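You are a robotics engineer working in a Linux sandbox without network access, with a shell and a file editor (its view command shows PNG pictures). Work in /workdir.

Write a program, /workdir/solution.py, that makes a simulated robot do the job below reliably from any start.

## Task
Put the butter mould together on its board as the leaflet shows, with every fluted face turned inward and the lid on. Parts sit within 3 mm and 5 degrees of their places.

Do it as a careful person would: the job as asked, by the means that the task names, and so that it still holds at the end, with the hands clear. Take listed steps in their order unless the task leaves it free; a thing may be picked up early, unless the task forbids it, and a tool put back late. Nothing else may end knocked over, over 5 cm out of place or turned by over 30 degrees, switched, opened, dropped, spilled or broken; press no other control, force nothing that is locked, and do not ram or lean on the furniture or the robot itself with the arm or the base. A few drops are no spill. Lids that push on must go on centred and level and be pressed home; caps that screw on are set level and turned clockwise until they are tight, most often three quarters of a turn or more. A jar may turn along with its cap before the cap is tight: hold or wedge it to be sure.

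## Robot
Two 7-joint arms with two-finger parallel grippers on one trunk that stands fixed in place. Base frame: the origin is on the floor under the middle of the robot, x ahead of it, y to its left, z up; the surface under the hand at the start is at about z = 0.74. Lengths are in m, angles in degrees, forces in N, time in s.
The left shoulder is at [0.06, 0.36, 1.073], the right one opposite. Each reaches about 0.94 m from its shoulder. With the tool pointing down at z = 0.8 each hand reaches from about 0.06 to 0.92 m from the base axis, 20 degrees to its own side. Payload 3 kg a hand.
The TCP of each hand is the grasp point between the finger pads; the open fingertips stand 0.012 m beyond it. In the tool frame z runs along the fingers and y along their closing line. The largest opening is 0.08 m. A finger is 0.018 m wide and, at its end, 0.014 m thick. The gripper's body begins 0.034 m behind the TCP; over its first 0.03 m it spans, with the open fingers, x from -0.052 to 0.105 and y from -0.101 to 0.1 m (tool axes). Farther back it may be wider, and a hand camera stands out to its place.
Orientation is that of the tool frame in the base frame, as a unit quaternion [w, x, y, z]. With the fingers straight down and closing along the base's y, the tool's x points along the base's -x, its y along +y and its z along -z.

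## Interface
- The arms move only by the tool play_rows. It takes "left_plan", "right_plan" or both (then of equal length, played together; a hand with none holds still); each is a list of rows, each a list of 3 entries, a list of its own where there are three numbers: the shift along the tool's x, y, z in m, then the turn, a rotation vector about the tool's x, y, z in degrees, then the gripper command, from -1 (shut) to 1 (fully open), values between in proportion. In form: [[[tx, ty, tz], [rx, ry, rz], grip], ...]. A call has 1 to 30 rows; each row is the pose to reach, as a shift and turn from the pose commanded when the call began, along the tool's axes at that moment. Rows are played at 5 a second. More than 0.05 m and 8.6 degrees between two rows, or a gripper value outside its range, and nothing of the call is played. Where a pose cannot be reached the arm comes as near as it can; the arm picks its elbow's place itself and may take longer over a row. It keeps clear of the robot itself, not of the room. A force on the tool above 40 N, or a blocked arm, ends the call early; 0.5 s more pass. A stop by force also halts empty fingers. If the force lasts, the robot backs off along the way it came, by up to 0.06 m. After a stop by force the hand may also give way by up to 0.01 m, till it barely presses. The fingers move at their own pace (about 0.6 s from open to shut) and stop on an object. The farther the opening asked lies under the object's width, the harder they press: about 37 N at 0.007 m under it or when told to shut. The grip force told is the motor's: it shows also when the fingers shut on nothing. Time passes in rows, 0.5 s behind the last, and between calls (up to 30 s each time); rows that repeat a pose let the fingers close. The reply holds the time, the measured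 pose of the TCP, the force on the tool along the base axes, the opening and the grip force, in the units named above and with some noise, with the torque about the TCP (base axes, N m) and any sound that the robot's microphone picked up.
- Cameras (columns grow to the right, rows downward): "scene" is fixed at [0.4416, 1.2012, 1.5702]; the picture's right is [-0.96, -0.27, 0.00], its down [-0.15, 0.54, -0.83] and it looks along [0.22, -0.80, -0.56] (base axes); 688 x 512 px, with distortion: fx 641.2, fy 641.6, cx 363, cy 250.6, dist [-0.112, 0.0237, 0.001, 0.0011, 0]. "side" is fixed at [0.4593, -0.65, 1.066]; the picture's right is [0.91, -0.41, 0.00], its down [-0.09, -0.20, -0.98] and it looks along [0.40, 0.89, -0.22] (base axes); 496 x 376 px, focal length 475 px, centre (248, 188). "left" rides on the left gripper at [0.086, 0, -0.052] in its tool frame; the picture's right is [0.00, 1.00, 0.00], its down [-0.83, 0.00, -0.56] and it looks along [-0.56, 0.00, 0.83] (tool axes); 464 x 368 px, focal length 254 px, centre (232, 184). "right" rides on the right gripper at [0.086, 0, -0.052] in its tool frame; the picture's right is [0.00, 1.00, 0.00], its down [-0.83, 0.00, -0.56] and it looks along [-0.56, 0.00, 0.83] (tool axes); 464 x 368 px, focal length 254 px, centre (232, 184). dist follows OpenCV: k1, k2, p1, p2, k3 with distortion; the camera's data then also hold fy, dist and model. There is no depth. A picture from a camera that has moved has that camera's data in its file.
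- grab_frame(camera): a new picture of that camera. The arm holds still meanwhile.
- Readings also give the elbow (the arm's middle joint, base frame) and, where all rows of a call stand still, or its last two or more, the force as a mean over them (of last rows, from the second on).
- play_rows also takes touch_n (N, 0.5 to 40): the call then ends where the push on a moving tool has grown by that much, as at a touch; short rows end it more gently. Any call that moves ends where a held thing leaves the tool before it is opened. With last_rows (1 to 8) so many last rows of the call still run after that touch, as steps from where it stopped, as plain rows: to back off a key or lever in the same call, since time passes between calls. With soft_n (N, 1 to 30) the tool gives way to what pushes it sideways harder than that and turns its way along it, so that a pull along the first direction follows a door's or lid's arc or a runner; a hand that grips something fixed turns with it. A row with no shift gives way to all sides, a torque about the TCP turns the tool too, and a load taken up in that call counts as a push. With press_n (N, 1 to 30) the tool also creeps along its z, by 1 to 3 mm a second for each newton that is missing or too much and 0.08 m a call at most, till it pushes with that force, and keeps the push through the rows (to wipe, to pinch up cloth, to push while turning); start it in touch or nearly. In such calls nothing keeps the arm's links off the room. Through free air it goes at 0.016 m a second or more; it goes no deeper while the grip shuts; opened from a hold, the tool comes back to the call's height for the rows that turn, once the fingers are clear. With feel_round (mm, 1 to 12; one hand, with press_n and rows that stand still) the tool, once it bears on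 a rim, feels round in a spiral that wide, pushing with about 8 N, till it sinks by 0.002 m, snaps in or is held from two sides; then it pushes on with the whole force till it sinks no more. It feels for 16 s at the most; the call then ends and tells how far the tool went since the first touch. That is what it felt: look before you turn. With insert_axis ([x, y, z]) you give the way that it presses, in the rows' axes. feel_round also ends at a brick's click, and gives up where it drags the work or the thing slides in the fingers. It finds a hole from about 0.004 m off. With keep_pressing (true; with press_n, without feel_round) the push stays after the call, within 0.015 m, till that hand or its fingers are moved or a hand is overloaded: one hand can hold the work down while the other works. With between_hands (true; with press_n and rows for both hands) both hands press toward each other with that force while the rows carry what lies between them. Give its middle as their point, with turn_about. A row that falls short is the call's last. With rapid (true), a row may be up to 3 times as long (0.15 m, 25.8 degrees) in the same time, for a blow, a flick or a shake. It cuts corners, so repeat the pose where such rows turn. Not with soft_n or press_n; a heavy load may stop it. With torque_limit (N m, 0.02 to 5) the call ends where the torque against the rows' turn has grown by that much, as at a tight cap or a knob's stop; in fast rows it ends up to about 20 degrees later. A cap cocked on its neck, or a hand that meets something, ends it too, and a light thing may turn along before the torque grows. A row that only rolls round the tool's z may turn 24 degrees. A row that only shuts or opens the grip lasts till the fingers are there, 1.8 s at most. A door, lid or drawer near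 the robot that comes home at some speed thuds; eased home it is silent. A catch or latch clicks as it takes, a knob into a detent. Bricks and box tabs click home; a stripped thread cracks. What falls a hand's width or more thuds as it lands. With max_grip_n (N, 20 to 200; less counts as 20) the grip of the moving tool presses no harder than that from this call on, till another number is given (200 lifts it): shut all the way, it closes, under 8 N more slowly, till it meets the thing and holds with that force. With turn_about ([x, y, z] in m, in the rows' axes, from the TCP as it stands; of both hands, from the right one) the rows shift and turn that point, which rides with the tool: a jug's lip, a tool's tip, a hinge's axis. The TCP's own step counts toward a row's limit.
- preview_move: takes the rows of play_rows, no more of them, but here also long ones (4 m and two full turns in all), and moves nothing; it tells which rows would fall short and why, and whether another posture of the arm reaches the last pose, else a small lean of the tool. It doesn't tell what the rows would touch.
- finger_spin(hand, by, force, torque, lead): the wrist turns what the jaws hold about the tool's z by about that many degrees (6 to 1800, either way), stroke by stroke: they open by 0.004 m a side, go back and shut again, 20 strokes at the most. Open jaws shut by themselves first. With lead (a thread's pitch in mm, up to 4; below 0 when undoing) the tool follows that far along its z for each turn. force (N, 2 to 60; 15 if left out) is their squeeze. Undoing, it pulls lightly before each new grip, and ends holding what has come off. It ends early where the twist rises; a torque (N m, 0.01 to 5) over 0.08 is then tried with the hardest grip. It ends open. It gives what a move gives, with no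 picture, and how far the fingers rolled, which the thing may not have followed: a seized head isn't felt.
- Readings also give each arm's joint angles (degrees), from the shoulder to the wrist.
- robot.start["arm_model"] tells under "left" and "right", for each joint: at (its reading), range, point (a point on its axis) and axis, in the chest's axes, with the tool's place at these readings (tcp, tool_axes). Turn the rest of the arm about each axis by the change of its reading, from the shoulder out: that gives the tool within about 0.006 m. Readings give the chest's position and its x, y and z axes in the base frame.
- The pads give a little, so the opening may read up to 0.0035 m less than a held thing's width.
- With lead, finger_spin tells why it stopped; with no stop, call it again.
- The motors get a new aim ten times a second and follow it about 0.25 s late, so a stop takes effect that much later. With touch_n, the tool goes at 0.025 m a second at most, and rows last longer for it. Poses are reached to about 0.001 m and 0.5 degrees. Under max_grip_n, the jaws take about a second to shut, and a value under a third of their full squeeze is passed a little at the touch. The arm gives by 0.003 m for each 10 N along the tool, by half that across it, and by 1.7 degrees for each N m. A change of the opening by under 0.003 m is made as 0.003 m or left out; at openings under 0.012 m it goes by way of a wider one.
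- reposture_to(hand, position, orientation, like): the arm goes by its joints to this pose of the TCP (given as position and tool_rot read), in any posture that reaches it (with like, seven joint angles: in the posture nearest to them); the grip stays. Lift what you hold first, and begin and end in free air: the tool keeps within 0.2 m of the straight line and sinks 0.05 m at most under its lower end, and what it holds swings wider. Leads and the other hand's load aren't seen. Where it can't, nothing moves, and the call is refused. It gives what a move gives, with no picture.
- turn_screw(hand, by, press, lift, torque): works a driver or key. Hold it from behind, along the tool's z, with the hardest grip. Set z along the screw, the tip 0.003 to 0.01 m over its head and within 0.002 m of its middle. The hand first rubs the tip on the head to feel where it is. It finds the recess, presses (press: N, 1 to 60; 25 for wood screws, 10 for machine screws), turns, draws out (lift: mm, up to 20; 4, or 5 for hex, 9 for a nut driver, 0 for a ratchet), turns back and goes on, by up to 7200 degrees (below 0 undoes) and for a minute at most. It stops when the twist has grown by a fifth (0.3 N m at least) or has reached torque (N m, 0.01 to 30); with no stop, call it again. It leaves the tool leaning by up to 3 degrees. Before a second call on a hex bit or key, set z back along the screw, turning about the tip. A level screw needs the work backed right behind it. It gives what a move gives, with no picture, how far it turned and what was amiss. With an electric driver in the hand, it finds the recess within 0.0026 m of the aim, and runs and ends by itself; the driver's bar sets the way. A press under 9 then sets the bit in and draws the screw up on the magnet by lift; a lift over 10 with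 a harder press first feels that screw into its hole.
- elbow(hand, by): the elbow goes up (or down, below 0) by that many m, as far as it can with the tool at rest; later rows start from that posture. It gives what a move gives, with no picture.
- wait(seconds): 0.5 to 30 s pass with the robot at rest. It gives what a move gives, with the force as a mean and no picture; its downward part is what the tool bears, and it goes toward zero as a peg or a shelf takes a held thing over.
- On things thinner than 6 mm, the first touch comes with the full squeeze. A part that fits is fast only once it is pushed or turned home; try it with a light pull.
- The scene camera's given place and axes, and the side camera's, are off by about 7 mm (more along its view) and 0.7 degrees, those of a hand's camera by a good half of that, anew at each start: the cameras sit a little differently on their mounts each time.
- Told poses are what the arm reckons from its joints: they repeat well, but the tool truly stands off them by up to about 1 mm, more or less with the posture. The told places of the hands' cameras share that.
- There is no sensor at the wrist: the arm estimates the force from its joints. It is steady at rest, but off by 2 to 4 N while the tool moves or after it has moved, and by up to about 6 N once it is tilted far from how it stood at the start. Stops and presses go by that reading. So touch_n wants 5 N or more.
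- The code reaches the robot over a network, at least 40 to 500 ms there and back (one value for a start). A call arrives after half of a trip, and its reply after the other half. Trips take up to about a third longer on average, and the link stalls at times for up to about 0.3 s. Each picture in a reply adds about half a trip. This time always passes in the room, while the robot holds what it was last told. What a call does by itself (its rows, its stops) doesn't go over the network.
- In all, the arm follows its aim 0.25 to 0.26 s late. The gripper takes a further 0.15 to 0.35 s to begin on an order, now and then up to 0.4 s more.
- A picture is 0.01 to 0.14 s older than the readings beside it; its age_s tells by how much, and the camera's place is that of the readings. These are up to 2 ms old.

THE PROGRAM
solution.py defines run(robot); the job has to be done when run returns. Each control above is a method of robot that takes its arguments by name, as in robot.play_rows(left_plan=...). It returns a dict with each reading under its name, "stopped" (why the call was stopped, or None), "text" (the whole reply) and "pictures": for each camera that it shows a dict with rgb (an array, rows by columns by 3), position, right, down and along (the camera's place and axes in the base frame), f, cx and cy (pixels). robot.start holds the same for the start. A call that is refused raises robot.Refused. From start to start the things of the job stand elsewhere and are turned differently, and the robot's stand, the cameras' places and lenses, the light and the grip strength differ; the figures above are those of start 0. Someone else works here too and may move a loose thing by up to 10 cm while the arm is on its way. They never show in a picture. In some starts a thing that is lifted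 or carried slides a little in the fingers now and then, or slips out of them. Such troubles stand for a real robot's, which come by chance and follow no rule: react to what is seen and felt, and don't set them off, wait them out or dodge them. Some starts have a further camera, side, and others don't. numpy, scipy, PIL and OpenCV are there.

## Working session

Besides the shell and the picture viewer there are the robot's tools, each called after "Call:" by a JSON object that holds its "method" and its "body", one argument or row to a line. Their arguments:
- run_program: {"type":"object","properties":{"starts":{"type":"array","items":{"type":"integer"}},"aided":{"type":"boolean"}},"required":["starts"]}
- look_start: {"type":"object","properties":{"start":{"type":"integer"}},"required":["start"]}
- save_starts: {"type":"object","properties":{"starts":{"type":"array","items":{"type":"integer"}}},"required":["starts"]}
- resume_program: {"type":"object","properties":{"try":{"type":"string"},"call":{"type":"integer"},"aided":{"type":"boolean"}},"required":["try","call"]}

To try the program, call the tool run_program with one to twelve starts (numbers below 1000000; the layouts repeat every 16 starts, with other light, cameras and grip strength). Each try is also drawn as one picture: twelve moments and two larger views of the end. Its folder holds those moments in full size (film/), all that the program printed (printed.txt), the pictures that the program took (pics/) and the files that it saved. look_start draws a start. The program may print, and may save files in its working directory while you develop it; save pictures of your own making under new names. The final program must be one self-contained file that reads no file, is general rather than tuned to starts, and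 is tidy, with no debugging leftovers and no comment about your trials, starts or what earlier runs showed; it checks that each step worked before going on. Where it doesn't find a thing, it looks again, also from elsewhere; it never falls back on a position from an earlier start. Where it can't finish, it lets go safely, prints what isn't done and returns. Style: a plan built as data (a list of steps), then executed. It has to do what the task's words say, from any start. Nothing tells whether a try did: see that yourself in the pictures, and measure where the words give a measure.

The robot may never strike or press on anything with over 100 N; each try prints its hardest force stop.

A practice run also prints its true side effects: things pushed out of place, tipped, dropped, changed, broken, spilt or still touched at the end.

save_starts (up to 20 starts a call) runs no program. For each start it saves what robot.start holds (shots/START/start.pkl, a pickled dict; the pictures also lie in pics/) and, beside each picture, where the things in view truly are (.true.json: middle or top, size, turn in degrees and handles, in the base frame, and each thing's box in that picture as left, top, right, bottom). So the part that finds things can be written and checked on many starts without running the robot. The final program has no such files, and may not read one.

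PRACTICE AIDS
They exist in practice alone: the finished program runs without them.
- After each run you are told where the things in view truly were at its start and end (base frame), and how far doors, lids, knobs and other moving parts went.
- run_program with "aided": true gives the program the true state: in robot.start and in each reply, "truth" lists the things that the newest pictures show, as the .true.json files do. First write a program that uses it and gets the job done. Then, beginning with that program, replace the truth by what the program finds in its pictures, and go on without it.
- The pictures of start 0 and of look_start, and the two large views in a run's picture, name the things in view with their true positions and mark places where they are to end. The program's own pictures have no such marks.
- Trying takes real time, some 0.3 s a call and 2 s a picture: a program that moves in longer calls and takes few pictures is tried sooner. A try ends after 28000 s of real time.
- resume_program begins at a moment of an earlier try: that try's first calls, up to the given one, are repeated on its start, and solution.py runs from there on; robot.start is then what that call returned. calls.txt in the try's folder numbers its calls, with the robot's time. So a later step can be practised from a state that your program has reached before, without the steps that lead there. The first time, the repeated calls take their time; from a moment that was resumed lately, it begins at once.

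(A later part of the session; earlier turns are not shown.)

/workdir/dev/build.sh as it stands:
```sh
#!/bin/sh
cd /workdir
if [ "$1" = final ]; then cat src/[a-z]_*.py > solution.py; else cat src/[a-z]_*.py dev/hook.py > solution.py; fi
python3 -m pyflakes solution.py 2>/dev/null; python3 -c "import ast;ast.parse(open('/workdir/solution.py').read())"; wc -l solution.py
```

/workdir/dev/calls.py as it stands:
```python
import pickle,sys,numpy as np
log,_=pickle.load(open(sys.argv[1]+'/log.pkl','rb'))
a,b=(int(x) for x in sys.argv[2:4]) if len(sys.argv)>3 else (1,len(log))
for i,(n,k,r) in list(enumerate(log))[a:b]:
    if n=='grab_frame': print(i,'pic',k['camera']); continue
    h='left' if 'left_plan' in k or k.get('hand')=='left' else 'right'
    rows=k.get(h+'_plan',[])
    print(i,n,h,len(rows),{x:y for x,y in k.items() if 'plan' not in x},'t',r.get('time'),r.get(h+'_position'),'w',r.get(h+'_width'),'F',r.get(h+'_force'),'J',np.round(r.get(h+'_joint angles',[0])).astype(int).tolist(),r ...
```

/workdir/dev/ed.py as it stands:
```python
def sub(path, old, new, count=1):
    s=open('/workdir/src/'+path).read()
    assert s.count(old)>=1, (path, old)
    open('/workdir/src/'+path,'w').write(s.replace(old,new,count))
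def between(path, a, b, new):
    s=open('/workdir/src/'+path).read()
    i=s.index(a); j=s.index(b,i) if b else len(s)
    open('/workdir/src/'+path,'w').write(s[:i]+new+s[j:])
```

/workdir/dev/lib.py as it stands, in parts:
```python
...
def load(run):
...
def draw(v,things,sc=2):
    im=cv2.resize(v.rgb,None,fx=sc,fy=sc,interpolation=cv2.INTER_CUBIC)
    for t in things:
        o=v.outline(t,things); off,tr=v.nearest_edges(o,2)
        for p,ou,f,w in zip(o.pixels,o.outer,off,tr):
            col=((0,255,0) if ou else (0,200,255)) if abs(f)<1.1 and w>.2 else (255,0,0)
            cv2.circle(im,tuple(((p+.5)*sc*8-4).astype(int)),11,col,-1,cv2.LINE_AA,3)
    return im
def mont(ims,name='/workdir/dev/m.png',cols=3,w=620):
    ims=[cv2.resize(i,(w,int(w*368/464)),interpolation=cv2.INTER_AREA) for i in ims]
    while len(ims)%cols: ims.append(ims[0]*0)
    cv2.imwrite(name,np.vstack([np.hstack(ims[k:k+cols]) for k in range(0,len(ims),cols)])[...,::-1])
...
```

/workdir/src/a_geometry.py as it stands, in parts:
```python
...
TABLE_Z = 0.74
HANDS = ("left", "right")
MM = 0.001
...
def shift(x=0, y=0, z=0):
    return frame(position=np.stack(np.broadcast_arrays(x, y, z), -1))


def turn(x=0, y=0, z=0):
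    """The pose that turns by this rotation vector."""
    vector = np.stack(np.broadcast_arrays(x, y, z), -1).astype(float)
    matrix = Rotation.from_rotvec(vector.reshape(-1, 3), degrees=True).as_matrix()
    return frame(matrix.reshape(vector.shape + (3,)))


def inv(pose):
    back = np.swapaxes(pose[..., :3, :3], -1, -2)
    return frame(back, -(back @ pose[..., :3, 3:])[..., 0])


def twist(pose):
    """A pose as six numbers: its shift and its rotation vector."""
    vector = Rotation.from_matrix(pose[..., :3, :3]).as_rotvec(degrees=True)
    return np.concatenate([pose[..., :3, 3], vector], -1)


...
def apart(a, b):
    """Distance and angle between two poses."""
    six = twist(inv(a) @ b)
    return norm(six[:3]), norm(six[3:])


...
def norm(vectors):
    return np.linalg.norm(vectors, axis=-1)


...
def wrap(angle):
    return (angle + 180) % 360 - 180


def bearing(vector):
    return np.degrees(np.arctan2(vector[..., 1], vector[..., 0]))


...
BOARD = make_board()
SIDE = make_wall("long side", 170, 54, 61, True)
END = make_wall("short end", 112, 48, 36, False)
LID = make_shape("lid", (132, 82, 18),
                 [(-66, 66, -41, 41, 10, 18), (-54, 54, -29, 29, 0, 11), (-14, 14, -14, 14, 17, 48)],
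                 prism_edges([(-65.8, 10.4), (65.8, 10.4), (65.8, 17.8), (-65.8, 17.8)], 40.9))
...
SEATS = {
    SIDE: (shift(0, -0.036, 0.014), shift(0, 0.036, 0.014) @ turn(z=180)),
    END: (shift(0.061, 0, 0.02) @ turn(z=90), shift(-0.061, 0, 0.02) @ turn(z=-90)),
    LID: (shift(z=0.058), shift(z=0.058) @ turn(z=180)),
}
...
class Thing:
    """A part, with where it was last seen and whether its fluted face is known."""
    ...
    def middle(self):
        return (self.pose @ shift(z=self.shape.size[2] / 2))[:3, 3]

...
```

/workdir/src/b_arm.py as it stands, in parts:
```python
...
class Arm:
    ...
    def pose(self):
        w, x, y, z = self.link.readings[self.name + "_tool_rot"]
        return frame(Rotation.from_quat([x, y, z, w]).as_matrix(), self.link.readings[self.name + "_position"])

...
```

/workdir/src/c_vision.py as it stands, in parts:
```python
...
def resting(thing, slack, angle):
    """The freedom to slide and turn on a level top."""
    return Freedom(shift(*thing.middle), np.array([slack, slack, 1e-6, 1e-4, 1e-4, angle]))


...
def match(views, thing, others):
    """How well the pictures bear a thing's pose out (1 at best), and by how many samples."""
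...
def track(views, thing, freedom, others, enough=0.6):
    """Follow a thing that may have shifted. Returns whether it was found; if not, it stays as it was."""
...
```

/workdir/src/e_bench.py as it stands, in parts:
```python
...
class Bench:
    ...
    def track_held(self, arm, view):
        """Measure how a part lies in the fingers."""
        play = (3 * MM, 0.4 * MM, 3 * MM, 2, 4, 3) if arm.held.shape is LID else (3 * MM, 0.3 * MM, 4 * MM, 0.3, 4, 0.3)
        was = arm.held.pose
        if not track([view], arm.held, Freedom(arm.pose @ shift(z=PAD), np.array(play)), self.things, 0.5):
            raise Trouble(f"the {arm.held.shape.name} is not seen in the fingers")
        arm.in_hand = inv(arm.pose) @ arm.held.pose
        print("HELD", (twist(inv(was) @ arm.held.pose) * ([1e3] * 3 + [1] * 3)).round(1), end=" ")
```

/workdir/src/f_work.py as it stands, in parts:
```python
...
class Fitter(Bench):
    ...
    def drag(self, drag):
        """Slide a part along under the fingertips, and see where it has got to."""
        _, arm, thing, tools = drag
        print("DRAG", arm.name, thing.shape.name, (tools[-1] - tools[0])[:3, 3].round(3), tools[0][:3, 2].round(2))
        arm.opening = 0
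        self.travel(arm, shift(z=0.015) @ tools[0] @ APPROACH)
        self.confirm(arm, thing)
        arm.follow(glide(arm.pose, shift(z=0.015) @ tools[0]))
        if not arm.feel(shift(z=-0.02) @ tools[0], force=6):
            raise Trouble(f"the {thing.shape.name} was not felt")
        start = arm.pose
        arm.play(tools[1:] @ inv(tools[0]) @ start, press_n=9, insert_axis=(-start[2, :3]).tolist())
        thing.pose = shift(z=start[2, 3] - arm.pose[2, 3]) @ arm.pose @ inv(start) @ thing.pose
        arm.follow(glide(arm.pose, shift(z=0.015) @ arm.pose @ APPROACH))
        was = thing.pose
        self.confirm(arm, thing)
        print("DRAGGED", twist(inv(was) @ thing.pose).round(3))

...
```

```bash
cd /workdir && python3 - <<'EOF'
exec(open('/workdir/dev/ed.py').read())
sub('e_bench.py','''        was = arm.held.pose
''','')
sub('e_bench.py','''        print("HELD", (twist(inv(was) @ arm.held.pose) * ([1e3] * 3 + [1] * 3)).round(1), end=" ")
''','')
import re
s=open('src/f_work.py').read()
s=''.join(l for l in s.splitlines(True) if not re.match(r'\s*print\("(MOVE|STAGE|SEAT|INSPECT|DRAG|DRAGGED)"',l) and l.strip()!='was = thing.pose')
open('src/f_work.py','w').write(s)
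EOF
cat > dev/hook.py <<'EOF'


# ---- development recorder (not part of the final program)
import pickle as _pickle
_run = run
_STATES = []
class _Rec:
    def __init__(s, robot):
        s._r = robot; s.start = robot.start; s.Refused = robot.Refused; s.log = [('start', {}, robot.start)]
    def __getattr__(s, name):
        f = getattr(s._r, name)
        def g(**k):
            r = f(**k); s.log.append((name, k, r)); return r
        return g
def _wrap(name, before=None, after=None):
    f = getattr(Fitter, name)
    def g(self, *a):
        globals()['_F'] = self
        x = before(self, *a) if before else None
        r = f(self, *a)
        if after: after(self, x, *a)
        return r
    setattr(Fitter, name, g)
def _say(*a): print(*a, end=' ')
def _snap(F): _STATES.append(dict(call=len(_REC.log), things=[(t.shape.name, t.pose, t.faced) for t in F.things], leaflet=[tuple(l) for l in F.leaflet], mounts={a.name: a.camera.mount for a in F.arms}, tones={a.name: list(a.camera.tones) for a in F.arms}))
def _kind(t): 
    u = abs(t.pose[2, :3]); return ('end', 'flat', 'up')[u.argmax()] + ('' if u.max() > .998 else f'~{np.degrees(np.arccos(u.max())):.0f}') + ('' if t.on_table else f'@{(t.middle[2]-TABLE_Z)*1e3:.0f}')
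_wrap('advance', lambda F, s: _snap(F))
_wrap('free_hands', lambda F: _snap(F))
_wrap('take', lambda F, m: _say(f"[{len(_REC.log)}]{m.arm.name[0].upper()}:{m.thing.shape.name[:5].strip()}/{_kind(m.thing)}/{m.cost:.0f}"))
_wrap('drag', lambda F, d: _say(f"[{len(_REC.log)}]DRAG:{d.thing.shape.name[:5].strip()}/{_kind(d.thing)}"))
_wrap('set_down', lambda F, a, s: _say('>table'))
def _held(F, was, arm, view):
    d, a = apart(was, arm.held.pose)
    if d > 0.0045 or a > 4.5: _say(f'(slid {d*1e3:.0f}mm {a:.0f}deg)')
_wrap('track_held', lambda F, arm, v: arm.held.pose, _held)
def _judge(robot):
    seen = robot.grab_frame(camera='scene').get('truth')
    if not seen: return
    seen = seen['things'] if isinstance(seen, dict) else seen
    N = {'long mould side': SIDE, 'short mould end': END, 'mould lid': LID}
    b = [t for t in seen if t['name'] == 'mould board'][0]
    B = shift(*b['centre'][:2], TABLE_Z) @ turn(z=b['yaw']); out = []
    for t in seen:
        if t['name'] in N:
            s = N[t['name']]
            e = min(((norm(Thing(s, B @ seat).middle - t['centre']), abs(wrap(bearing((B @ seat)[:3, 0]) + 180 - t['yaw']))) for seat in SEATS[s]), key=lambda e: e[0])
            out.append((e[0] * 1e3, min(e[1], 180 - e[1]) if s is LID else e[1]))
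    out = np.array(out)
    print('\nRESULT', 'OK' if len(out) == 5 and (out.max(0) < (3, 5)).all() else 'BAD', out.max(0).round(1))
def run(robot):
    rec = _Rec(robot); globals()['_REC'] = rec
    try:
        _run(rec)
        _judge(robot)
    finally:
        _pickle.dump((rec.log, _STATES), open('log.pkl', 'wb'))
EOF
dev/build.sh; cat shots/0/pics/000_scene.true.json | head -c 600
```

```text
1458 solution.py
{"time_s": 0.0, "things": [{"name": "mould board", "centre": [0.73, 0.197, 0.75], "size": [0.21, 0.14, 0.02], "yaw": -179.0, "tilt": 0, "foot_top_z": [0.74, 0.76], "box": [299, 264, 414, 327]}, {"name": "long mould side", "centre": [0.674, 0.385, 0.767], "size": [0.17, 0.012, 0.054], "yaw": -95.0, "tilt": 0, "foot_top_z": [0.74, 0.794], "box": [339, 313, 379, 397]}, {"name": "long mould side", "centre": [0.768, -0.098, 0.767], "size": [0.17, 0.012, 0.054], "yaw": 47.0, "tilt": 0, "foot_top_z": [0.74, 0.794], "box": [343, 195, 406, 234]}, {"name": "short mould end", "centre": [0.897, 0.047, 0.7
```

Call:
{"method": "run_program", "body": {
  "starts": [28,29,30,31,32,33,34,35,36,37,38,39],
  "aided": true
}}

```text
start 28: the program ran to its end; ended at 1531 s after 542 calls; force stops 0; side effects: none; picture: runs/015_start28/film.png
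truly, at the start (base frame, m): mould board middle [0.807, -0.06, 0.75], turned -52.0 degrees; long mould side middle [0.627, 0.207, 0.767], turned -82.0 degrees; long mould side middle [0.8, -0.285, 0.767], turned 118.0 degrees; short mould end middle [0.561, -0.036, 0.764], turned -149.0 degrees; short mould end middle [0.715, 0.254, 0.764], turned -79.0 degrees; mould lid middle [0.924, 0.246, 0.764], turned 118.0 degrees
truly, at the end (base frame, m): mould board middle [0.804, -0.058, 0.75], turned -52.0 degrees; long mould side middle [0.833, -0.035, 0.781], turned -52.0 degrees; long mould side middle [0.776, -0.08, 0.781], turned 128.0 degrees; short mould end middle [0.767, -0.01, 0.784], turned 38.0 degrees; short mould end middle [0.551, 0.051, 0.796], turned -30.0 degrees; mould lid middle [0.924, 0.246, 0.764], turned 118.0 degrees
[17]R:long/up/0 [34]L:long/up/7 Looking again: the long side slipped out of the left hand.
[60]L:long/flat/30 >table Looking again: the long side slipped out of the left hand.
[90]R:long/flat~4@14/27 >table (slid 7mm 0deg) [105]L:long/end/9 [130]R:short/flat/28 >table [145]L:short/end/7 [167]L:short/flat/41 >table Looking again: the short end slipped out of the left hand.
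[194]L:short/flat/29 >table [208]R:short/end/9 Looking again: the right hand touched something on its way to the short end.
[232]R:short/end/9 Looking again: the right hand touched something on its way to the short end.
[255]R:short/end/9 Looking again: the right hand touched something on its way to the short end.
[278]R:short/end/9 Looking again: the right hand touched something on its way to the short end.
[301]R:short/end/9 Looking again: the right hand touched something on its way to the short end.
[324]R:short/end/9 Looking again: the right hand touched something on its way to the short end.
[347]R:short/end/9 Looking again: the right hand touched something on its way to the short end.
[371]R:short/end/9 Looking again: the right hand touched something on its way to the short end.
[394]R:short/end/9 Looking again: the right hand touched something on its way to the short end.
[417]R:short/end/9 Looking again: the right hand touched something on its way to the short end.
[440]R:short/end/9 Looking again: the right hand touched something on its way to the short end.
[463]R:short/end/9 Looking again: the right hand touched something on its way to the short end.
[486]R:short/end/9 Looking again: the right hand touched something on its way to the short end.
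[509]R:short/end/9 Looking again: the right hand touched something on its way to the short end.
[533]R:short/end/9 Looking again: the right hand touched something on its way to the short end.
Not done: lap the second short end over the sides.
Not done: put the lid on.

RESULT BAD [329.6  68. ]

start 29: the program ran to its end; ended at 479 s after 208 calls; force stops 0; side effects: none; picture: runs/015_start29/film.png
truly, at the start (base frame, m): mould board middle [0.587, -0.113, 0.75], turned 76.0 degrees; long mould side middle [0.603, 0.262, 0.767], turned -74.0 degrees; long mould side middle [0.811, -0.224, 0.767], turned 45.0 degrees; short mould end middle [0.768, -0.065, 0.764], turned -18.0 degrees; short mould end middle [0.624, 0.102, 0.764], turned -77.0 degrees; mould lid middle [0.806, 0.322, 0.764], turned -166.0 degrees
truly, at the end (base frame, m): mould board middle [0.585, -0.117, 0.75], turned 77.0 degrees; long mould side middle [0.62, -0.125, 0.781], turned -103.0 degrees; long mould side middle [0.55, -0.108, 0.781], turned 77.0 degrees; short mould end middle [0.599, -0.056, 0.784], turned -13.0 degrees; short mould end middle [0.571, -0.176, 0.784], turned 167.0 degrees; mould lid middle [0.586, -0.117, 0.822], turned -103.0 degrees; seal middle [0.71, -0.88, 0.747], turned -90.0 degrees
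[17]L:long/up/0 Looking again: the long side slipped out of the left hand.
[42]L:long/up/0 (slid 5mm 5deg) Looking again: the long side does not sit right.
[83]R:long/up@44/0 [103]R:long/up/0 Looking again: the long side slipped out of the right hand.
[127]R:long/up/2 [146]R:short/up/0 (slid 14mm 1deg) [164]L:short/up/0 [184]L:lid/up/0 
RESULT BAD [15.  0.]

start 30: the program ran to its end; ended at 328 s after 129 calls; force stops 0; side effects: none; picture: runs/015_start30/film.png
truly, at the start (base frame, m): mould board middle [0.603, 0.038, 0.75], turned -55.0 degrees; long mould side middle [0.734, 0.293, 0.767], turned -61.0 degrees; long mould side middle [0.699, -0.214, 0.767], turned 75.0 degrees; short mould end middle [0.88, -0.101, 0.764], turned -63.0 degrees; short mould end middle [0.829, 0.203, 0.764], turned 119.0 degrees; mould lid middle [0.855, 0.348, 0.764], turned 95.0 degrees
truly, at the end (base frame, m): mould board middle [0.602, 0.034, 0.75], turned -54.0 degrees; long mould side middle [0.631, 0.056, 0.781], turned -54.0 degrees; long mould side middle [0.572, 0.013, 0.781], turned 126.0 degrees; short mould end middle [0.638, -0.015, 0.784], turned -144.0 degrees; short mould end middle [0.565, 0.084, 0.784], turned 36.0 degrees; mould lid middle [0.602, 0.034, 0.822], turned 126.0 degrees; seal middle [0.71, -0.88, 0.747], turned -90.0 degrees
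[17]L:long/up/0 [34]R:long/up/0 [61]L:short/up/1 (slid 19mm 2deg) [81]R:short/up/7 [102]L:lid/up/0 
RESULT BAD [15.  0.]

start 31: the program ran to its end; ended at 307 s after 128 calls; force stops 0; side effects: none; picture: runs/015_start31/film.png
truly, at the start (base frame, m): mould board middle [0.656, -0.027, 0.75], turned -11.0 degrees; long mould side middle [0.714, 0.169, 0.767], turned -94.0 degrees; long mould side middle [0.759, -0.283, 0.767], turned 96.0 degrees; short mould end middle [0.892, -0.185, 0.764], turned 128.0 degrees; short mould end middle [0.588, 0.194, 0.764], turned 166.0 degrees; mould lid middle [0.817, 0.299, 0.764], turned 53.0 degrees
truly, at the end (base frame, m): mould board middle [0.655, -0.027, 0.75], turned -11.0 degrees; long mould side middle [0.649, -0.062, 0.781], turned 169.0 degrees; long mould side middle [0.662, 0.008, 0.781], turned -11.0 degrees; short mould end middle [0.715, -0.038, 0.784], turned -101.0 degrees; short mould end middle [0.595, -0.015, 0.784], turned 79.0 degrees; mould lid middle [0.656, -0.027, 0.822], turned 169.0 degrees
[17]R:long/up/0 [38]L:long/up/0 [57]R:short/up/0 [78]R:short/up/6 [99]L:lid/up/0 
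RESULT BAD [15.  0.]

start 32: the program ran to its end; ended at 325 s after 124 calls; force stops 0; side effects: none; picture: runs/015_start32/film.png
truly, at the start (base frame, m): mould board middle [0.73, 0.197, 0.75], turned -179.0 degrees; long mould side middle [0.674, 0.385, 0.767], turned -95.0 degrees; long mould side middle [0.768, -0.098, 0.767], turned 47.0 degrees; short mould end middle [0.897, 0.047, 0.764], turned -149.0 degrees; short mould end middle [0.74, 0.055, 0.764], turned -130.0 degrees; mould lid middle [0.804, 0.472, 0.764], turned -99.0 degrees
truly, at the end (base frame, m): mould board middle [0.728, 0.199, 0.75], turned -180.0 degrees; long mould side middle [0.728, 0.163, 0.781], turned 180.0 degrees; long mould side middle [0.728, 0.235, 0.781], turned 0.0 degrees; short mould end middle [0.667, 0.199, 0.784], turned 90.0 degrees; short mould end middle [0.789, 0.199, 0.784], turned -90.0 degrees; mould lid middle [0.728, 0.199, 0.822], turned -180.0 degrees; seal middle [0.71, -0.78, 0.747], turned -90.0 degrees
[17]L:long/up/0 [35]L:long/up/4 [54]L:short/up/0 [73]L:short/up/15 [98]L:lid/up/0 
RESULT BAD [15.  0.]

start 33: the program ran to its end; ended at 396 s after 159 calls; force stops 0; side effects: none; picture: runs/015_start33/film.png
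truly, at the start (base frame, m): mould board middle [0.791, -0.039, 0.75], turned 70.0 degrees; long mould side middle [0.769, 0.241, 0.767], turned -85.0 degrees; long mould side middle [0.84, -0.327, 0.767], turned 87.0 degrees; short mould end middle [0.76, -0.341, 0.764], turned -37.0 degrees; short mould end middle [0.607, 0.076, 0.764], turned 144.0 degrees; mould lid middle [0.864, 0.251, 0.764], turned 107.0 degrees
truly, at the end (base frame, m): mould board middle [0.788, -0.04, 0.75], turned 70.0 degrees; long mould side middle [0.822, -0.052, 0.781], turned -110.0 degrees; long mould side middle [0.755, -0.027, 0.781], turned 70.0 degrees; short mould end middle [0.81, 0.018, 0.784], turned -20.0 degrees; short mould end middle [0.768, -0.097, 0.784], turned 160.0 degrees; mould lid middle [0.789, -0.039, 0.822], turned 70.0 degrees
[19]R:long/up/0 [35]L:long/up/17 >table [50]R:long/up/2 [69]R:short/up/0 [89]R:short/up/3 [109]L:lid/up/1 Looking again: the lid is not where it was.
[132]L:lid/up/1 
RESULT BAD [15.1  0. ]

start 34: the program ran to its end; ended at 384 s after 171 calls; force stops 0; side effects: none; picture: runs/015_start34/film.png
truly, at the start (base frame, m): mould board middle [0.775, 0.024, 0.75], turned 167.0 degrees; long mould side middle [0.845, 0.296, 0.767], turned -72.0 degrees; long mould side middle [0.843, -0.268, 0.767], turned 80.0 degrees; short mould end middle [0.667, -0.188, 0.764], turned 100.0 degrees; short mould end middle [0.549, 0.129, 0.764], turned 113.0 degrees; mould lid middle [0.948, 0.266, 0.764], turned 88.0 degrees
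truly, at the end (base frame, m): mould board middle [0.774, 0.026, 0.75], turned 167.0 degrees; long mould side middle [0.782, 0.06, 0.781], turned -13.0 degrees; long mould side middle [0.766, -0.01, 0.781], turned 167.0 degrees; short mould end middle [0.834, 0.011, 0.784], turned -103.0 degrees; short mould end middle [0.714, 0.038, 0.784], turned 77.0 degrees; mould lid middle [0.774, 0.026, 0.822], turned -13.0 degrees
[17]L:long/up/1 [34]R:long/up/2 (slid 5mm 5deg) Looking again: the long side does not sit right.
[75]L:long/up@45/0 [91]L:short/up/0 [109]R:short/up/9 [139]L:lid/up/6 
RESULT BAD [15.  0.]

start 35: the program ran to its end; ended at 443 s after 172 calls; force stops 0; side effects: none; picture: runs/015_start35/film.png
truly, at the start (base frame, m): mould board middle [0.73, -0.035, 0.75], turned 162.0 degrees; long mould side middle [0.707, 0.238, 0.767], turned -49.0 degrees; long mould side middle [0.786, -0.254, 0.767], turned 46.0 degrees; short mould end middle [0.88, -0.153, 0.764], turned 87.0 degrees; short mould end middle [0.794, 0.153, 0.764], turned 91.0 degrees; mould lid middle [0.921, 0.114, 0.764], turned 86.0 degrees
truly, at the end (base frame, m): mould board middle [0.728, -0.034, 0.75], turned 162.0 degrees; long mould side middle [0.717, -0.069, 0.781], turned 161.0 degrees; long mould side middle [0.74, 0.0, 0.781], turned -19.0 degrees; short mould end middle [0.67, -0.015, 0.784], turned 71.0 degrees; short mould end middle [0.786, -0.054, 0.784], turned -109.0 degrees; mould lid middle [0.728, -0.034, 0.822], turned -18.0 degrees
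[17]L:long/up/0 [35]R:long/up/0 (slid 13mm 1deg) [53]L:short/up/0 Looking again: the short end slipped out of the left hand.
[80]R:short/up/5 [99]L:short/flat/28 >table (slid 8mm 4deg) [118]R:short/end/6 (slid 5mm 4deg) (slid 15mm 5deg) [141]L:lid/up/6 
RESULT BAD [15.  1.]

start 36: the program ran to its end; ended at 404 s after 179 calls; force stops 0; side effects: none; picture: runs/015_start36/film.png
truly, at the start (base frame, m): mould board middle [0.711, 0.145, 0.75], turned -135.0 degrees; long mould side middle [0.656, 0.407, 0.767], turned -114.0 degrees; long mould side middle [0.801, -0.107, 0.767], turned 84.0 degrees; short mould end middle [0.593, -0.105, 0.764], turned 59.0 degrees; short mould end middle [0.895, 0.165, 0.764], turned 105.0 degrees; mould lid middle [0.84, 0.372, 0.764], turned 10.0 degrees
truly, at the end (base frame, m): mould board middle [0.705, 0.144, 0.75], turned -135.0 degrees; long mould side middle [0.731, 0.119, 0.781], turned -135.0 degrees; long mould side middle [0.68, 0.17, 0.781], turned 45.0 degrees; short mould end middle [0.662, 0.102, 0.784], turned 135.0 degrees; short mould end middle [0.749, 0.188, 0.784], turned -45.0 degrees; mould lid middle [0.705, 0.144, 0.822], turned 45.0 degrees; seal middle [0.71, -0.78, 0.747], turned -90.0 degrees
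[17]L:long/up/0 Looking again: the long side did not go into its seat.
[66]L:long/up/0 [86]R:long/up/1 [112]R:short/up/0 [131]L:short/up/13 [154]L:lid/up/0 
RESULT BAD [15.  0.]

start 37: the program ran to its end; ended at 332 s after 133 calls; force stops 0; side effects: none; picture: runs/015_start37/film.png
truly, at the start (base frame, m): mould board middle [0.707, 0.062, 0.75], turned -176.0 degrees; long mould side middle [0.68, 0.238, 0.767], turned -110.0 degrees; long mould side middle [0.757, -0.129, 0.767], turned 50.0 degrees; short mould end middle [0.609, -0.12, 0.764], turned 124.0 degrees; short mould end middle [0.9, 0.1, 0.764], turned 38.0 degrees; mould lid middle [0.793, 0.382, 0.764], turned -85.0 degrees
truly, at the end (base frame, m): mould board middle [0.704, 0.06, 0.75], turned -176.0 degrees; long mould side middle [0.707, 0.024, 0.781], turned -176.0 degrees; long mould side middle [0.702, 0.096, 0.781], turned 4.0 degrees; short mould end middle [0.643, 0.056, 0.784], turned 94.0 degrees; short mould end middle [0.766, 0.065, 0.784], turned -86.0 degrees; mould lid middle [0.705, 0.06, 0.822], turned -176.0 degrees; seal middle [0.71, -0.88, 0.747], turned -90.0 degrees
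[19]L:long/up/0 [43]R:long/up/0 [61]R:short/up/0 [84]L:short/up/10 [108]L:lid/up/0 
RESULT BAD [15.  0.]

start 38: the program ran to its end; ended at 493 s after 188 calls; force stops 0; side effects: none; picture: runs/015_start38/film.png
truly, at the start (base frame, m): mould board middle [0.724, 0.127, 0.75], turned 92.0 degrees; long mould side middle [0.757, 0.403, 0.767], turned -80.0 degrees; long mould side middle [0.789, -0.144, 0.767], turned 118.0 degrees; short mould end middle [0.656, -0.165, 0.764], turned 98.0 degrees; short mould end middle [0.584, 0.117, 0.764], turned -85.0 degrees; mould lid middle [0.884, 0.412, 0.764], turned 89.0 degrees
truly, at the end (base frame, m): mould board middle [0.724, 0.129, 0.75], turned 91.0 degrees; long mould side middle [0.689, 0.129, 0.781], turned 91.0 degrees; long mould side middle [0.761, 0.131, 0.781], turned -89.0 degrees; short mould end middle [0.726, 0.069, 0.784], turned -179.0 degrees; short mould end middle [0.723, 0.191, 0.784], turned 2.0 degrees; mould lid middle [0.725, 0.129, 0.822], turned 92.0 degrees; seal middle [0.71, -0.78, 0.747], turned -90.0 degrees
[20]L:long/up/0 Looking again: the long side is not seen in the fingers.
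[49]L:long/up/0 [70]R:long/up/7 Looking again: the long side slipped out of the right hand.
[97]L:long/up/3 [121]R:short/up/0 [142]L:short/up/2 [163]L:lid/up/1 
RESULT BAD [15.  1.]

start 39: the program ran to its end; ended at 660 s after 249 calls; force stops 0; side effects: none; picture: runs/015_start39/film.png
truly, at the start (base frame, m): mould board middle [0.54, 0.026, 0.75], turned 45.0 degrees; long mould side middle [0.702, 0.123, 0.767], turned -84.0 degrees; long mould side middle [0.857, -0.282, 0.767], turned 53.0 degrees; short mould end middle [0.882, -0.097, 0.764], turned -103.0 degrees; short mould end middle [0.617, 0.309, 0.764], turned 55.0 degrees; mould lid middle [0.81, 0.096, 0.764], turned -78.0 degrees
truly, at the end (base frame, m): mould board middle [0.537, 0.024, 0.75], turned 46.0 degrees; long mould side middle [0.563, -0.001, 0.781], turned -134.0 degrees; long mould side middle [0.511, 0.049, 0.781], turned 46.0 degrees; short mould end middle [0.495, -0.019, 0.784], turned 136.0 degrees; short mould end middle [0.58, 0.068, 0.784], turned -44.0 degrees; mould lid middle [0.537, 0.023, 0.822], turned -134.0 degrees
[19]L:long/up/0 [37]R:long/up/1 [56]L:short/up/0 [76]R:short/up/7 [97]L:lid/up/0 Looking again: the lid is not where it was.
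[122]L:lid/up/0 Looking again: the lid is not where it was.
[146]L:lid/up/0 Looking again: the lid is not where it was.
[170]L:lid/up/0 Looking again: the lid slipped out of the left hand.
[196]L:lid/up/0 Looking again: the lid slipped out of the left hand.
[223]L:lid/up/0 
RESULT BAD [15.  0.]
```

```bash
cd /workdir && sed -i "s/norm(Thing(s, B @ seat).middle - t\['centre'\])/norm(Thing(s, B @ seat).middle + (0, 0, 0.015 * (s is LID)) - t['centre'])/" dev/hook.py && python3 dev/calls.py runs/015_start28 206 216 | cut -c1-330; python3 dev/calls.py runs/015_start28 232 238 | cut -c1-330; echo; python3 dev/calls.py runs/015_start39 97 104 | cut -c1-200;  python3 dev/calls.py runs/015_start39 122 128 | cut -c1-200; python3 dev/calls.py runs/015_start39 146 152 | cut -c1-200; python3 dev/calls.py runs/015_start39 170 180 | cut -c1-200
```

```text
206 play_rows left 4 {} t 640.4 [0.5561, 0.0607, 0.8151] w 0.0591 F [-2.8, 1.1, -0.8] J [-25, 52, 47, 112, 23, 48, -124]  
207 play_rows left 6 {} t 642.2 [0.5838, 0.1104, 0.8553] w 0.0591 F [-1.8, 0.3, -1.0] J [-30, 48, 47, 110, 22, 56, -124]  
208 play_rows left 22 {} t 647.6 [0.6124, 0.4807, 1.0107] w 0.0591 F [0.0, 0.3, -1.1] J [-34, 11, 20, 113, 5, 64, -41]  
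209 play_rows left 8 {} t 649.9 [0.6198, 0.5801, 1.0502] w 0.0591 F [-1.4, -0.4, -1.3] J [-34, 10, 14, 108, -3, 61, -20]  
210 play_rows right 22 {} t 655.5 [0.6123, -0.1723, 0.9095] w 0.042 F [-0.7, 1.3, -1.6] J [-4, 33, 18, 97, 13, 77, -95]  
211 play_rows right 15 {} t 659.2 [0.6114, 0.0148, 0.8451] w 0.042 F [-2.1, 3.6, 1.3] J [3, 61, 32, 69, 12, 84, -127]  
212 pic right
213 play_rows right 20 {'touch_n': 8} t 661.1 [0.6091, 0.0174, 0.8409] w 0.042 F [-2.3, 4.5, -4.0] J [4, 60, 32, 71, 11, 81, -127] stopped in row 5 (right hand): the force on the tool changed by as much as was asked; the commanded pose now lies on the row's line, as far along as the tool got 
214 play_rows right 4 {} t 663.0 [0.6091, 0.0179, 0.8414] w 0.054 F [-1.1, 3.4, -3.5] J [4, 61, 32, 70, 12, 82, -127]  
215 play_rows right 6 {} t 664.8 [0.6532, -0.0082, 0.8889] w 0.054 F [-1.7, 3.1, -3.9] J [4, 64, 31, 55, 10, 94, -126]  
232 play_rows left 20 {} t 710.1 [0.621, 0.5796, 1.05] w 0.0801 F [-1.8, -0.3, -0.4] J [-25, 10, 4, 108, -1, 61, -21]  
233 play_rows right 22 {} t 715.8 [0.6145, -0.1711, 0.9103] w 0.042 F [-1.5, 3.0, -1.6] J [2, 33, 11, 96, 17, 78, -98]  
234 play_rows right 15 {} t 719.5 [0.6126, 0.0171, 0.8452] w 0.042 F [-2.5, 5.4, 3.0] J [8, 61, 26, 66, 16, 86, -129]  
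235 pic right
236 play_rows right 20 {'touch_n': 8} t 721.4 [0.6094, 0.0197, 0.8417] w 0.042 F [-2.1, 3.9, -2.6] J [8, 60, 26, 69, 16, 83, -130] stopped in row 5 (right hand): the force on the tool changed by as much as was asked; the commanded pose now lies on the row's line, as far along as the tool got 
237 play_rows right 4 {} t 723.2 [0.6094, 0.0196, 0.8416] w 0.054 F [-1.5, 4.0, -4.3] J [8, 60, 26, 69, 16, 83, -130]  

97 play_rows right 22 {} t 239.5 [0.5833, -0.3877, 0.9924] w 0.08 F [0.8, 0.1, 0.7] J [-8, 2, 5, 129, 0, 50, -72]  
98 play_rows right 13 {} t 242.7 [0.6212, -0.58, 1.0504] w 0.08 F [0.3, 0.6, 0.1] J [-15, 10, -6, 108, 1, 61, -23]  
99 play_rows left 22 {} t 248.4 [0.7542, 0.2233, 0.9076] w 0.058 F [-1.1, 0.0, -0.2] J [2, 37, 11, 92, -10, 49, -114]  
100 play_rows left 10 {} t 251.0 [0.8033, 0.0963, 0.8547] w 0.058 F [-1.4, -0.9, -0.3] J [9, 59, 18, 62, -20, 57, -149]  
101 pic left
102 play_rows left 19 {'touch_n': 8} t 255.8 [0.8088, 0.0953, 0.7838] w 0.058 F [0.1, 0.3, 0.1] J [10, 68, 17, 56, -21, 54, -149]  
103 pic left
122 play_rows right 20 {} t 318.7 [0.6191, -0.58, 1.0497] w 0.08 F [0.2, -0.2, 0.0] J [-11, 10, -11, 108, 2, 62, -23]  
123 play_rows left 22 {} t 324.2 [0.7544, 0.2247, 0.9066] w 0.058 F [-0.5, 0.9, 0.3] J [8, 36, 4, 92, -4, 48, -116]  
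124 play_rows left 10 {} t 326.9 [0.8021, 0.0961, 0.8532] w 0.058 F [-0.1, -0.5, 1.1] J [12, 58, 13, 63, -15, 56, -151]  
125 pic left
126 play_rows left 18 {'touch_n': 8} t 331.5 [0.8099, 0.0941, 0.7847] w 0.058 F [-0.6, -0.8, 1.0] J [13, 68, 12, 55, -16, 54, -152]  
127 pic left
146 play_rows right 20 {} t 380.6 [0.6201, -0.5797, 1.0512] w 0.08 F [1.1, 0.0, 0.5] J [-8, 10, -15, 109, 3, 61, -23]  
147 play_rows left 22 {} t 386.1 [0.7542, 0.2237, 0.9068] w 0.058 F [-1.3, -0.3, 0.6] J [13, 36, -2, 92, 0, 49, -119]  
148 play_rows left 10 {} t 388.7 [0.8033, 0.0962, 0.8547] w 0.058 F [-0.6, -0.3, -0.8] J [15, 57, 7, 63, -10, 56, -153]  
149 pic left
150 play_rows left 19 {'touch_n': 8} t 393.5 [0.8097, 0.095, 0.7844] w 0.058 F [-1.2, -0.1, 0.5] J [16, 67, 7, 56, -10, 53, -154]  
151 pic left
170 play_rows right 20 {} t 459.6 [0.6198, -0.58, 1.05] w 0.08 F [1.1, 0.6, -0.1] J [-4, 11, -19, 109, 4, 61, -24]  
171 play_rows left 22 {} t 465.1 [0.7545, 0.225, 0.907] w 0.058 F [-0.6, 0.0, 0.2] J [16, 36, -6, 92, 4, 49, -121]  
172 play_rows left 10 {} t 467.8 [0.8027, 0.0946, 0.8544] w 0.058 F [-0.5, -0.5, 0.8] J [18, 57, 2, 63, -5, 55, -155]  
173 pic left
174 play_rows left 19 {'touch_n': 8} t 472.5 [0.8097, 0.0949, 0.784] w 0.058 F [-1.4, 0.6, 0.2] J [18, 67, 3, 56, -6, 52, -156]  
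175 pic left
176 play_rows left 4 {} t 474.8 [0.8098, 0.0949, 0.7842] w 0.027 F [-0.7, 0.3, 0.6] J [18, 67, 3, 56, -6, 52, -156]  
177 play_rows left 2 {} t 476.7 [0.8098, 0.0949, 0.8009] w 0.0 F [-2.5, 0.1, 3.0] J [18, 65, 3, 57, -6, 53, -156] stopped in row 2 (left hand): the held thing left the tool; the commanded pose is now 
178 play_rows left 4 {} t 478.6 [0.8098, 0.0949, 0.8009] w 0.012 F [-0.5, -1.2, 0.4] J [18, 65, 3, 57, -6, 53, -156]  
179 play_rows left 5 {} t 480.2 [0.8033, 0.0948, 0.87] w 0.012 F [-1.2, -0.5, 0.0] J [18, 56, 4, 63, -6, 57, -156]  
```

```bash
cd /workdir && cat >> dev/lib.py <<'EOF'
BYNAME={s.name:s for s in (BOARD,SIDE,END,LID)}
def state(run,call):
    """things believed at the last snapshot before a call, and the views with that calibration"""
    log,S,A,C,V=load(run)
    st=[s for s in S if s['call']<=call][-1]
    for h in HANDS: C[h].mount=st['mounts'][h]; C[h].tones=list(st['tones'][h])
    return [Thing(BYNAME[n],p,f) for n,p,f in st['things']],{v.call:v for v in V},log,st
EOF
cat > dev/x.py <<'EOF'
exec(open('/workdir/dev/lib.py').read())
ims=[]
for a,b in ((101,103),(173,175),(200,202)):
    things,V,log,st=state('/workdir/runs/015_start39',a)
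    lid=[t for t in things if t.shape is LID][0]
    for c in (a,b):
        if c not in V: c=min(V,key=lambda k:abs(k-c))
        p=lid.pose; m0=match([V[c]],lid,things); ok=track([V[c]],lid,resting(lid,2*MM,2),things,.5); print(c,m0,ok,match([V[c]],lid,things),twist(inv(p)@lid.pose))
        ims.append(draw(V[c],things))
mont(ims,cols=2,w=600)
EOF
OMP_NUM_THREADS=1 python3 dev/x.py;  python3 dev/calls.py runs/015_start39 196 210 | cut -c1-200
```

```text
101 (np.float64(0.5666666666666667), np.int64(90)) True (np.float64(0.9444444444444444), np.int64(90)) [-0.001 -0.    -0.    -0.     0.     0.132]
103 (np.float64(0.47171156334154535), np.int64(66)) False (np.float64(0.47171156334154535), np.int64(66)) [0. 0. 0. 0. 0. 0.]
173 (np.float64(0.4), np.int64(90)) True (np.float64(0.8777777777777778), np.int64(90)) [-0.001 -0.001 -0.    -0.     0.     0.22 ]
175 (np.float64(0.42424242424242425), np.int64(66)) True (np.float64(0.6249899430708452), np.int64(66)) [ 0.001  0.    -0.     0.    -0.    -0.101]
199 (np.float64(0.45555555555555555), np.int64(90)) True (np.float64(0.9222222222222223), np.int64(90)) [-0.001 -0.001  0.     0.     0.001  0.163]
201 (np.float64(0.4393939393939394), np.int64(66)) True (np.float64(0.660570664839311), np.int64(66)) [ 0.001  0.    -0.    -0.    -0.001 -0.193]
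196 play_rows right 20 {} t 540.5 [0.6183, -0.5805, 1.0489] w 0.08 F [1.7, 1.1, 0.9] J [-3, 11, -20, 109, 4, 61, -24]  
197 play_rows left 22 {} t 546.0 [0.7618, 0.2122, 0.9012] w 0.058 F [-1.8, 0.1, -0.5] J [18, 39, -8, 89, 5, 49, -124]  
198 play_rows left 9 {} t 548.4 [0.8042, 0.095, 0.8535] w 0.058 F [-0.8, -0.2, -0.7] J [20, 58, 0, 61, -3, 57, -155]  
199 pic left
200 play_rows left 19 {'touch_n': 8} t 553.2 [0.8107, 0.0958, 0.7839] w 0.058 F [-0.9, 0.8, 0.0] J [19, 67, 1, 55, -3, 53, -155]  
201 pic left
202 play_rows left 4 {} t 555.3 [0.8108, 0.0959, 0.784] w 0.027 F [-1.0, 0.4, -0.2] J [19, 67, 1, 55, -3, 53, -155]  
203 play_rows left 2 {} t 556.4 [0.8114, 0.0958, 0.7996] w 0.027 F [-1.3, 0.1, -0.7] J [19, 65, 1, 56, -3, 54, -155]  
204 play_rows left 10 {} t 558.4 [0.7417, 0.0783, 0.8301] w 0.0 F [-1.1, -0.3, -1.3] J [27, 50, -6, 80, 3, 48, -124] stopped in row 7 (left hand): the held thing left the tool; the commanded pose is n
205 play_rows left 4 {} t 560.3 [0.7415, 0.0783, 0.8302] w 0.012 F [-1.0, -0.2, -0.9] J [27, 50, -6, 80, 3, 48, -124]  
206 play_rows left 5 {} t 562.0 [0.738, 0.0775, 0.9004] w 0.012 F [-0.8, -0.7, -0.8] J [27, 43, -5, 82, 2, 54, -123]  
207 play_rows left 22 {} t 567.9 [0.7, 0.4196, 1.0406] w 0.08 F [-0.3, 0.0, 0.3] J [24, 29, -34, 87, 5, 79, -49]  
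208 play_rows left 1 {} t 568.9 [0.6997, 0.4195, 1.0394] w 0.08 F [-0.2, 0.4, -0.8] J [24, 29, -34, 87, 5, 79, -49]  
209 pic left
```

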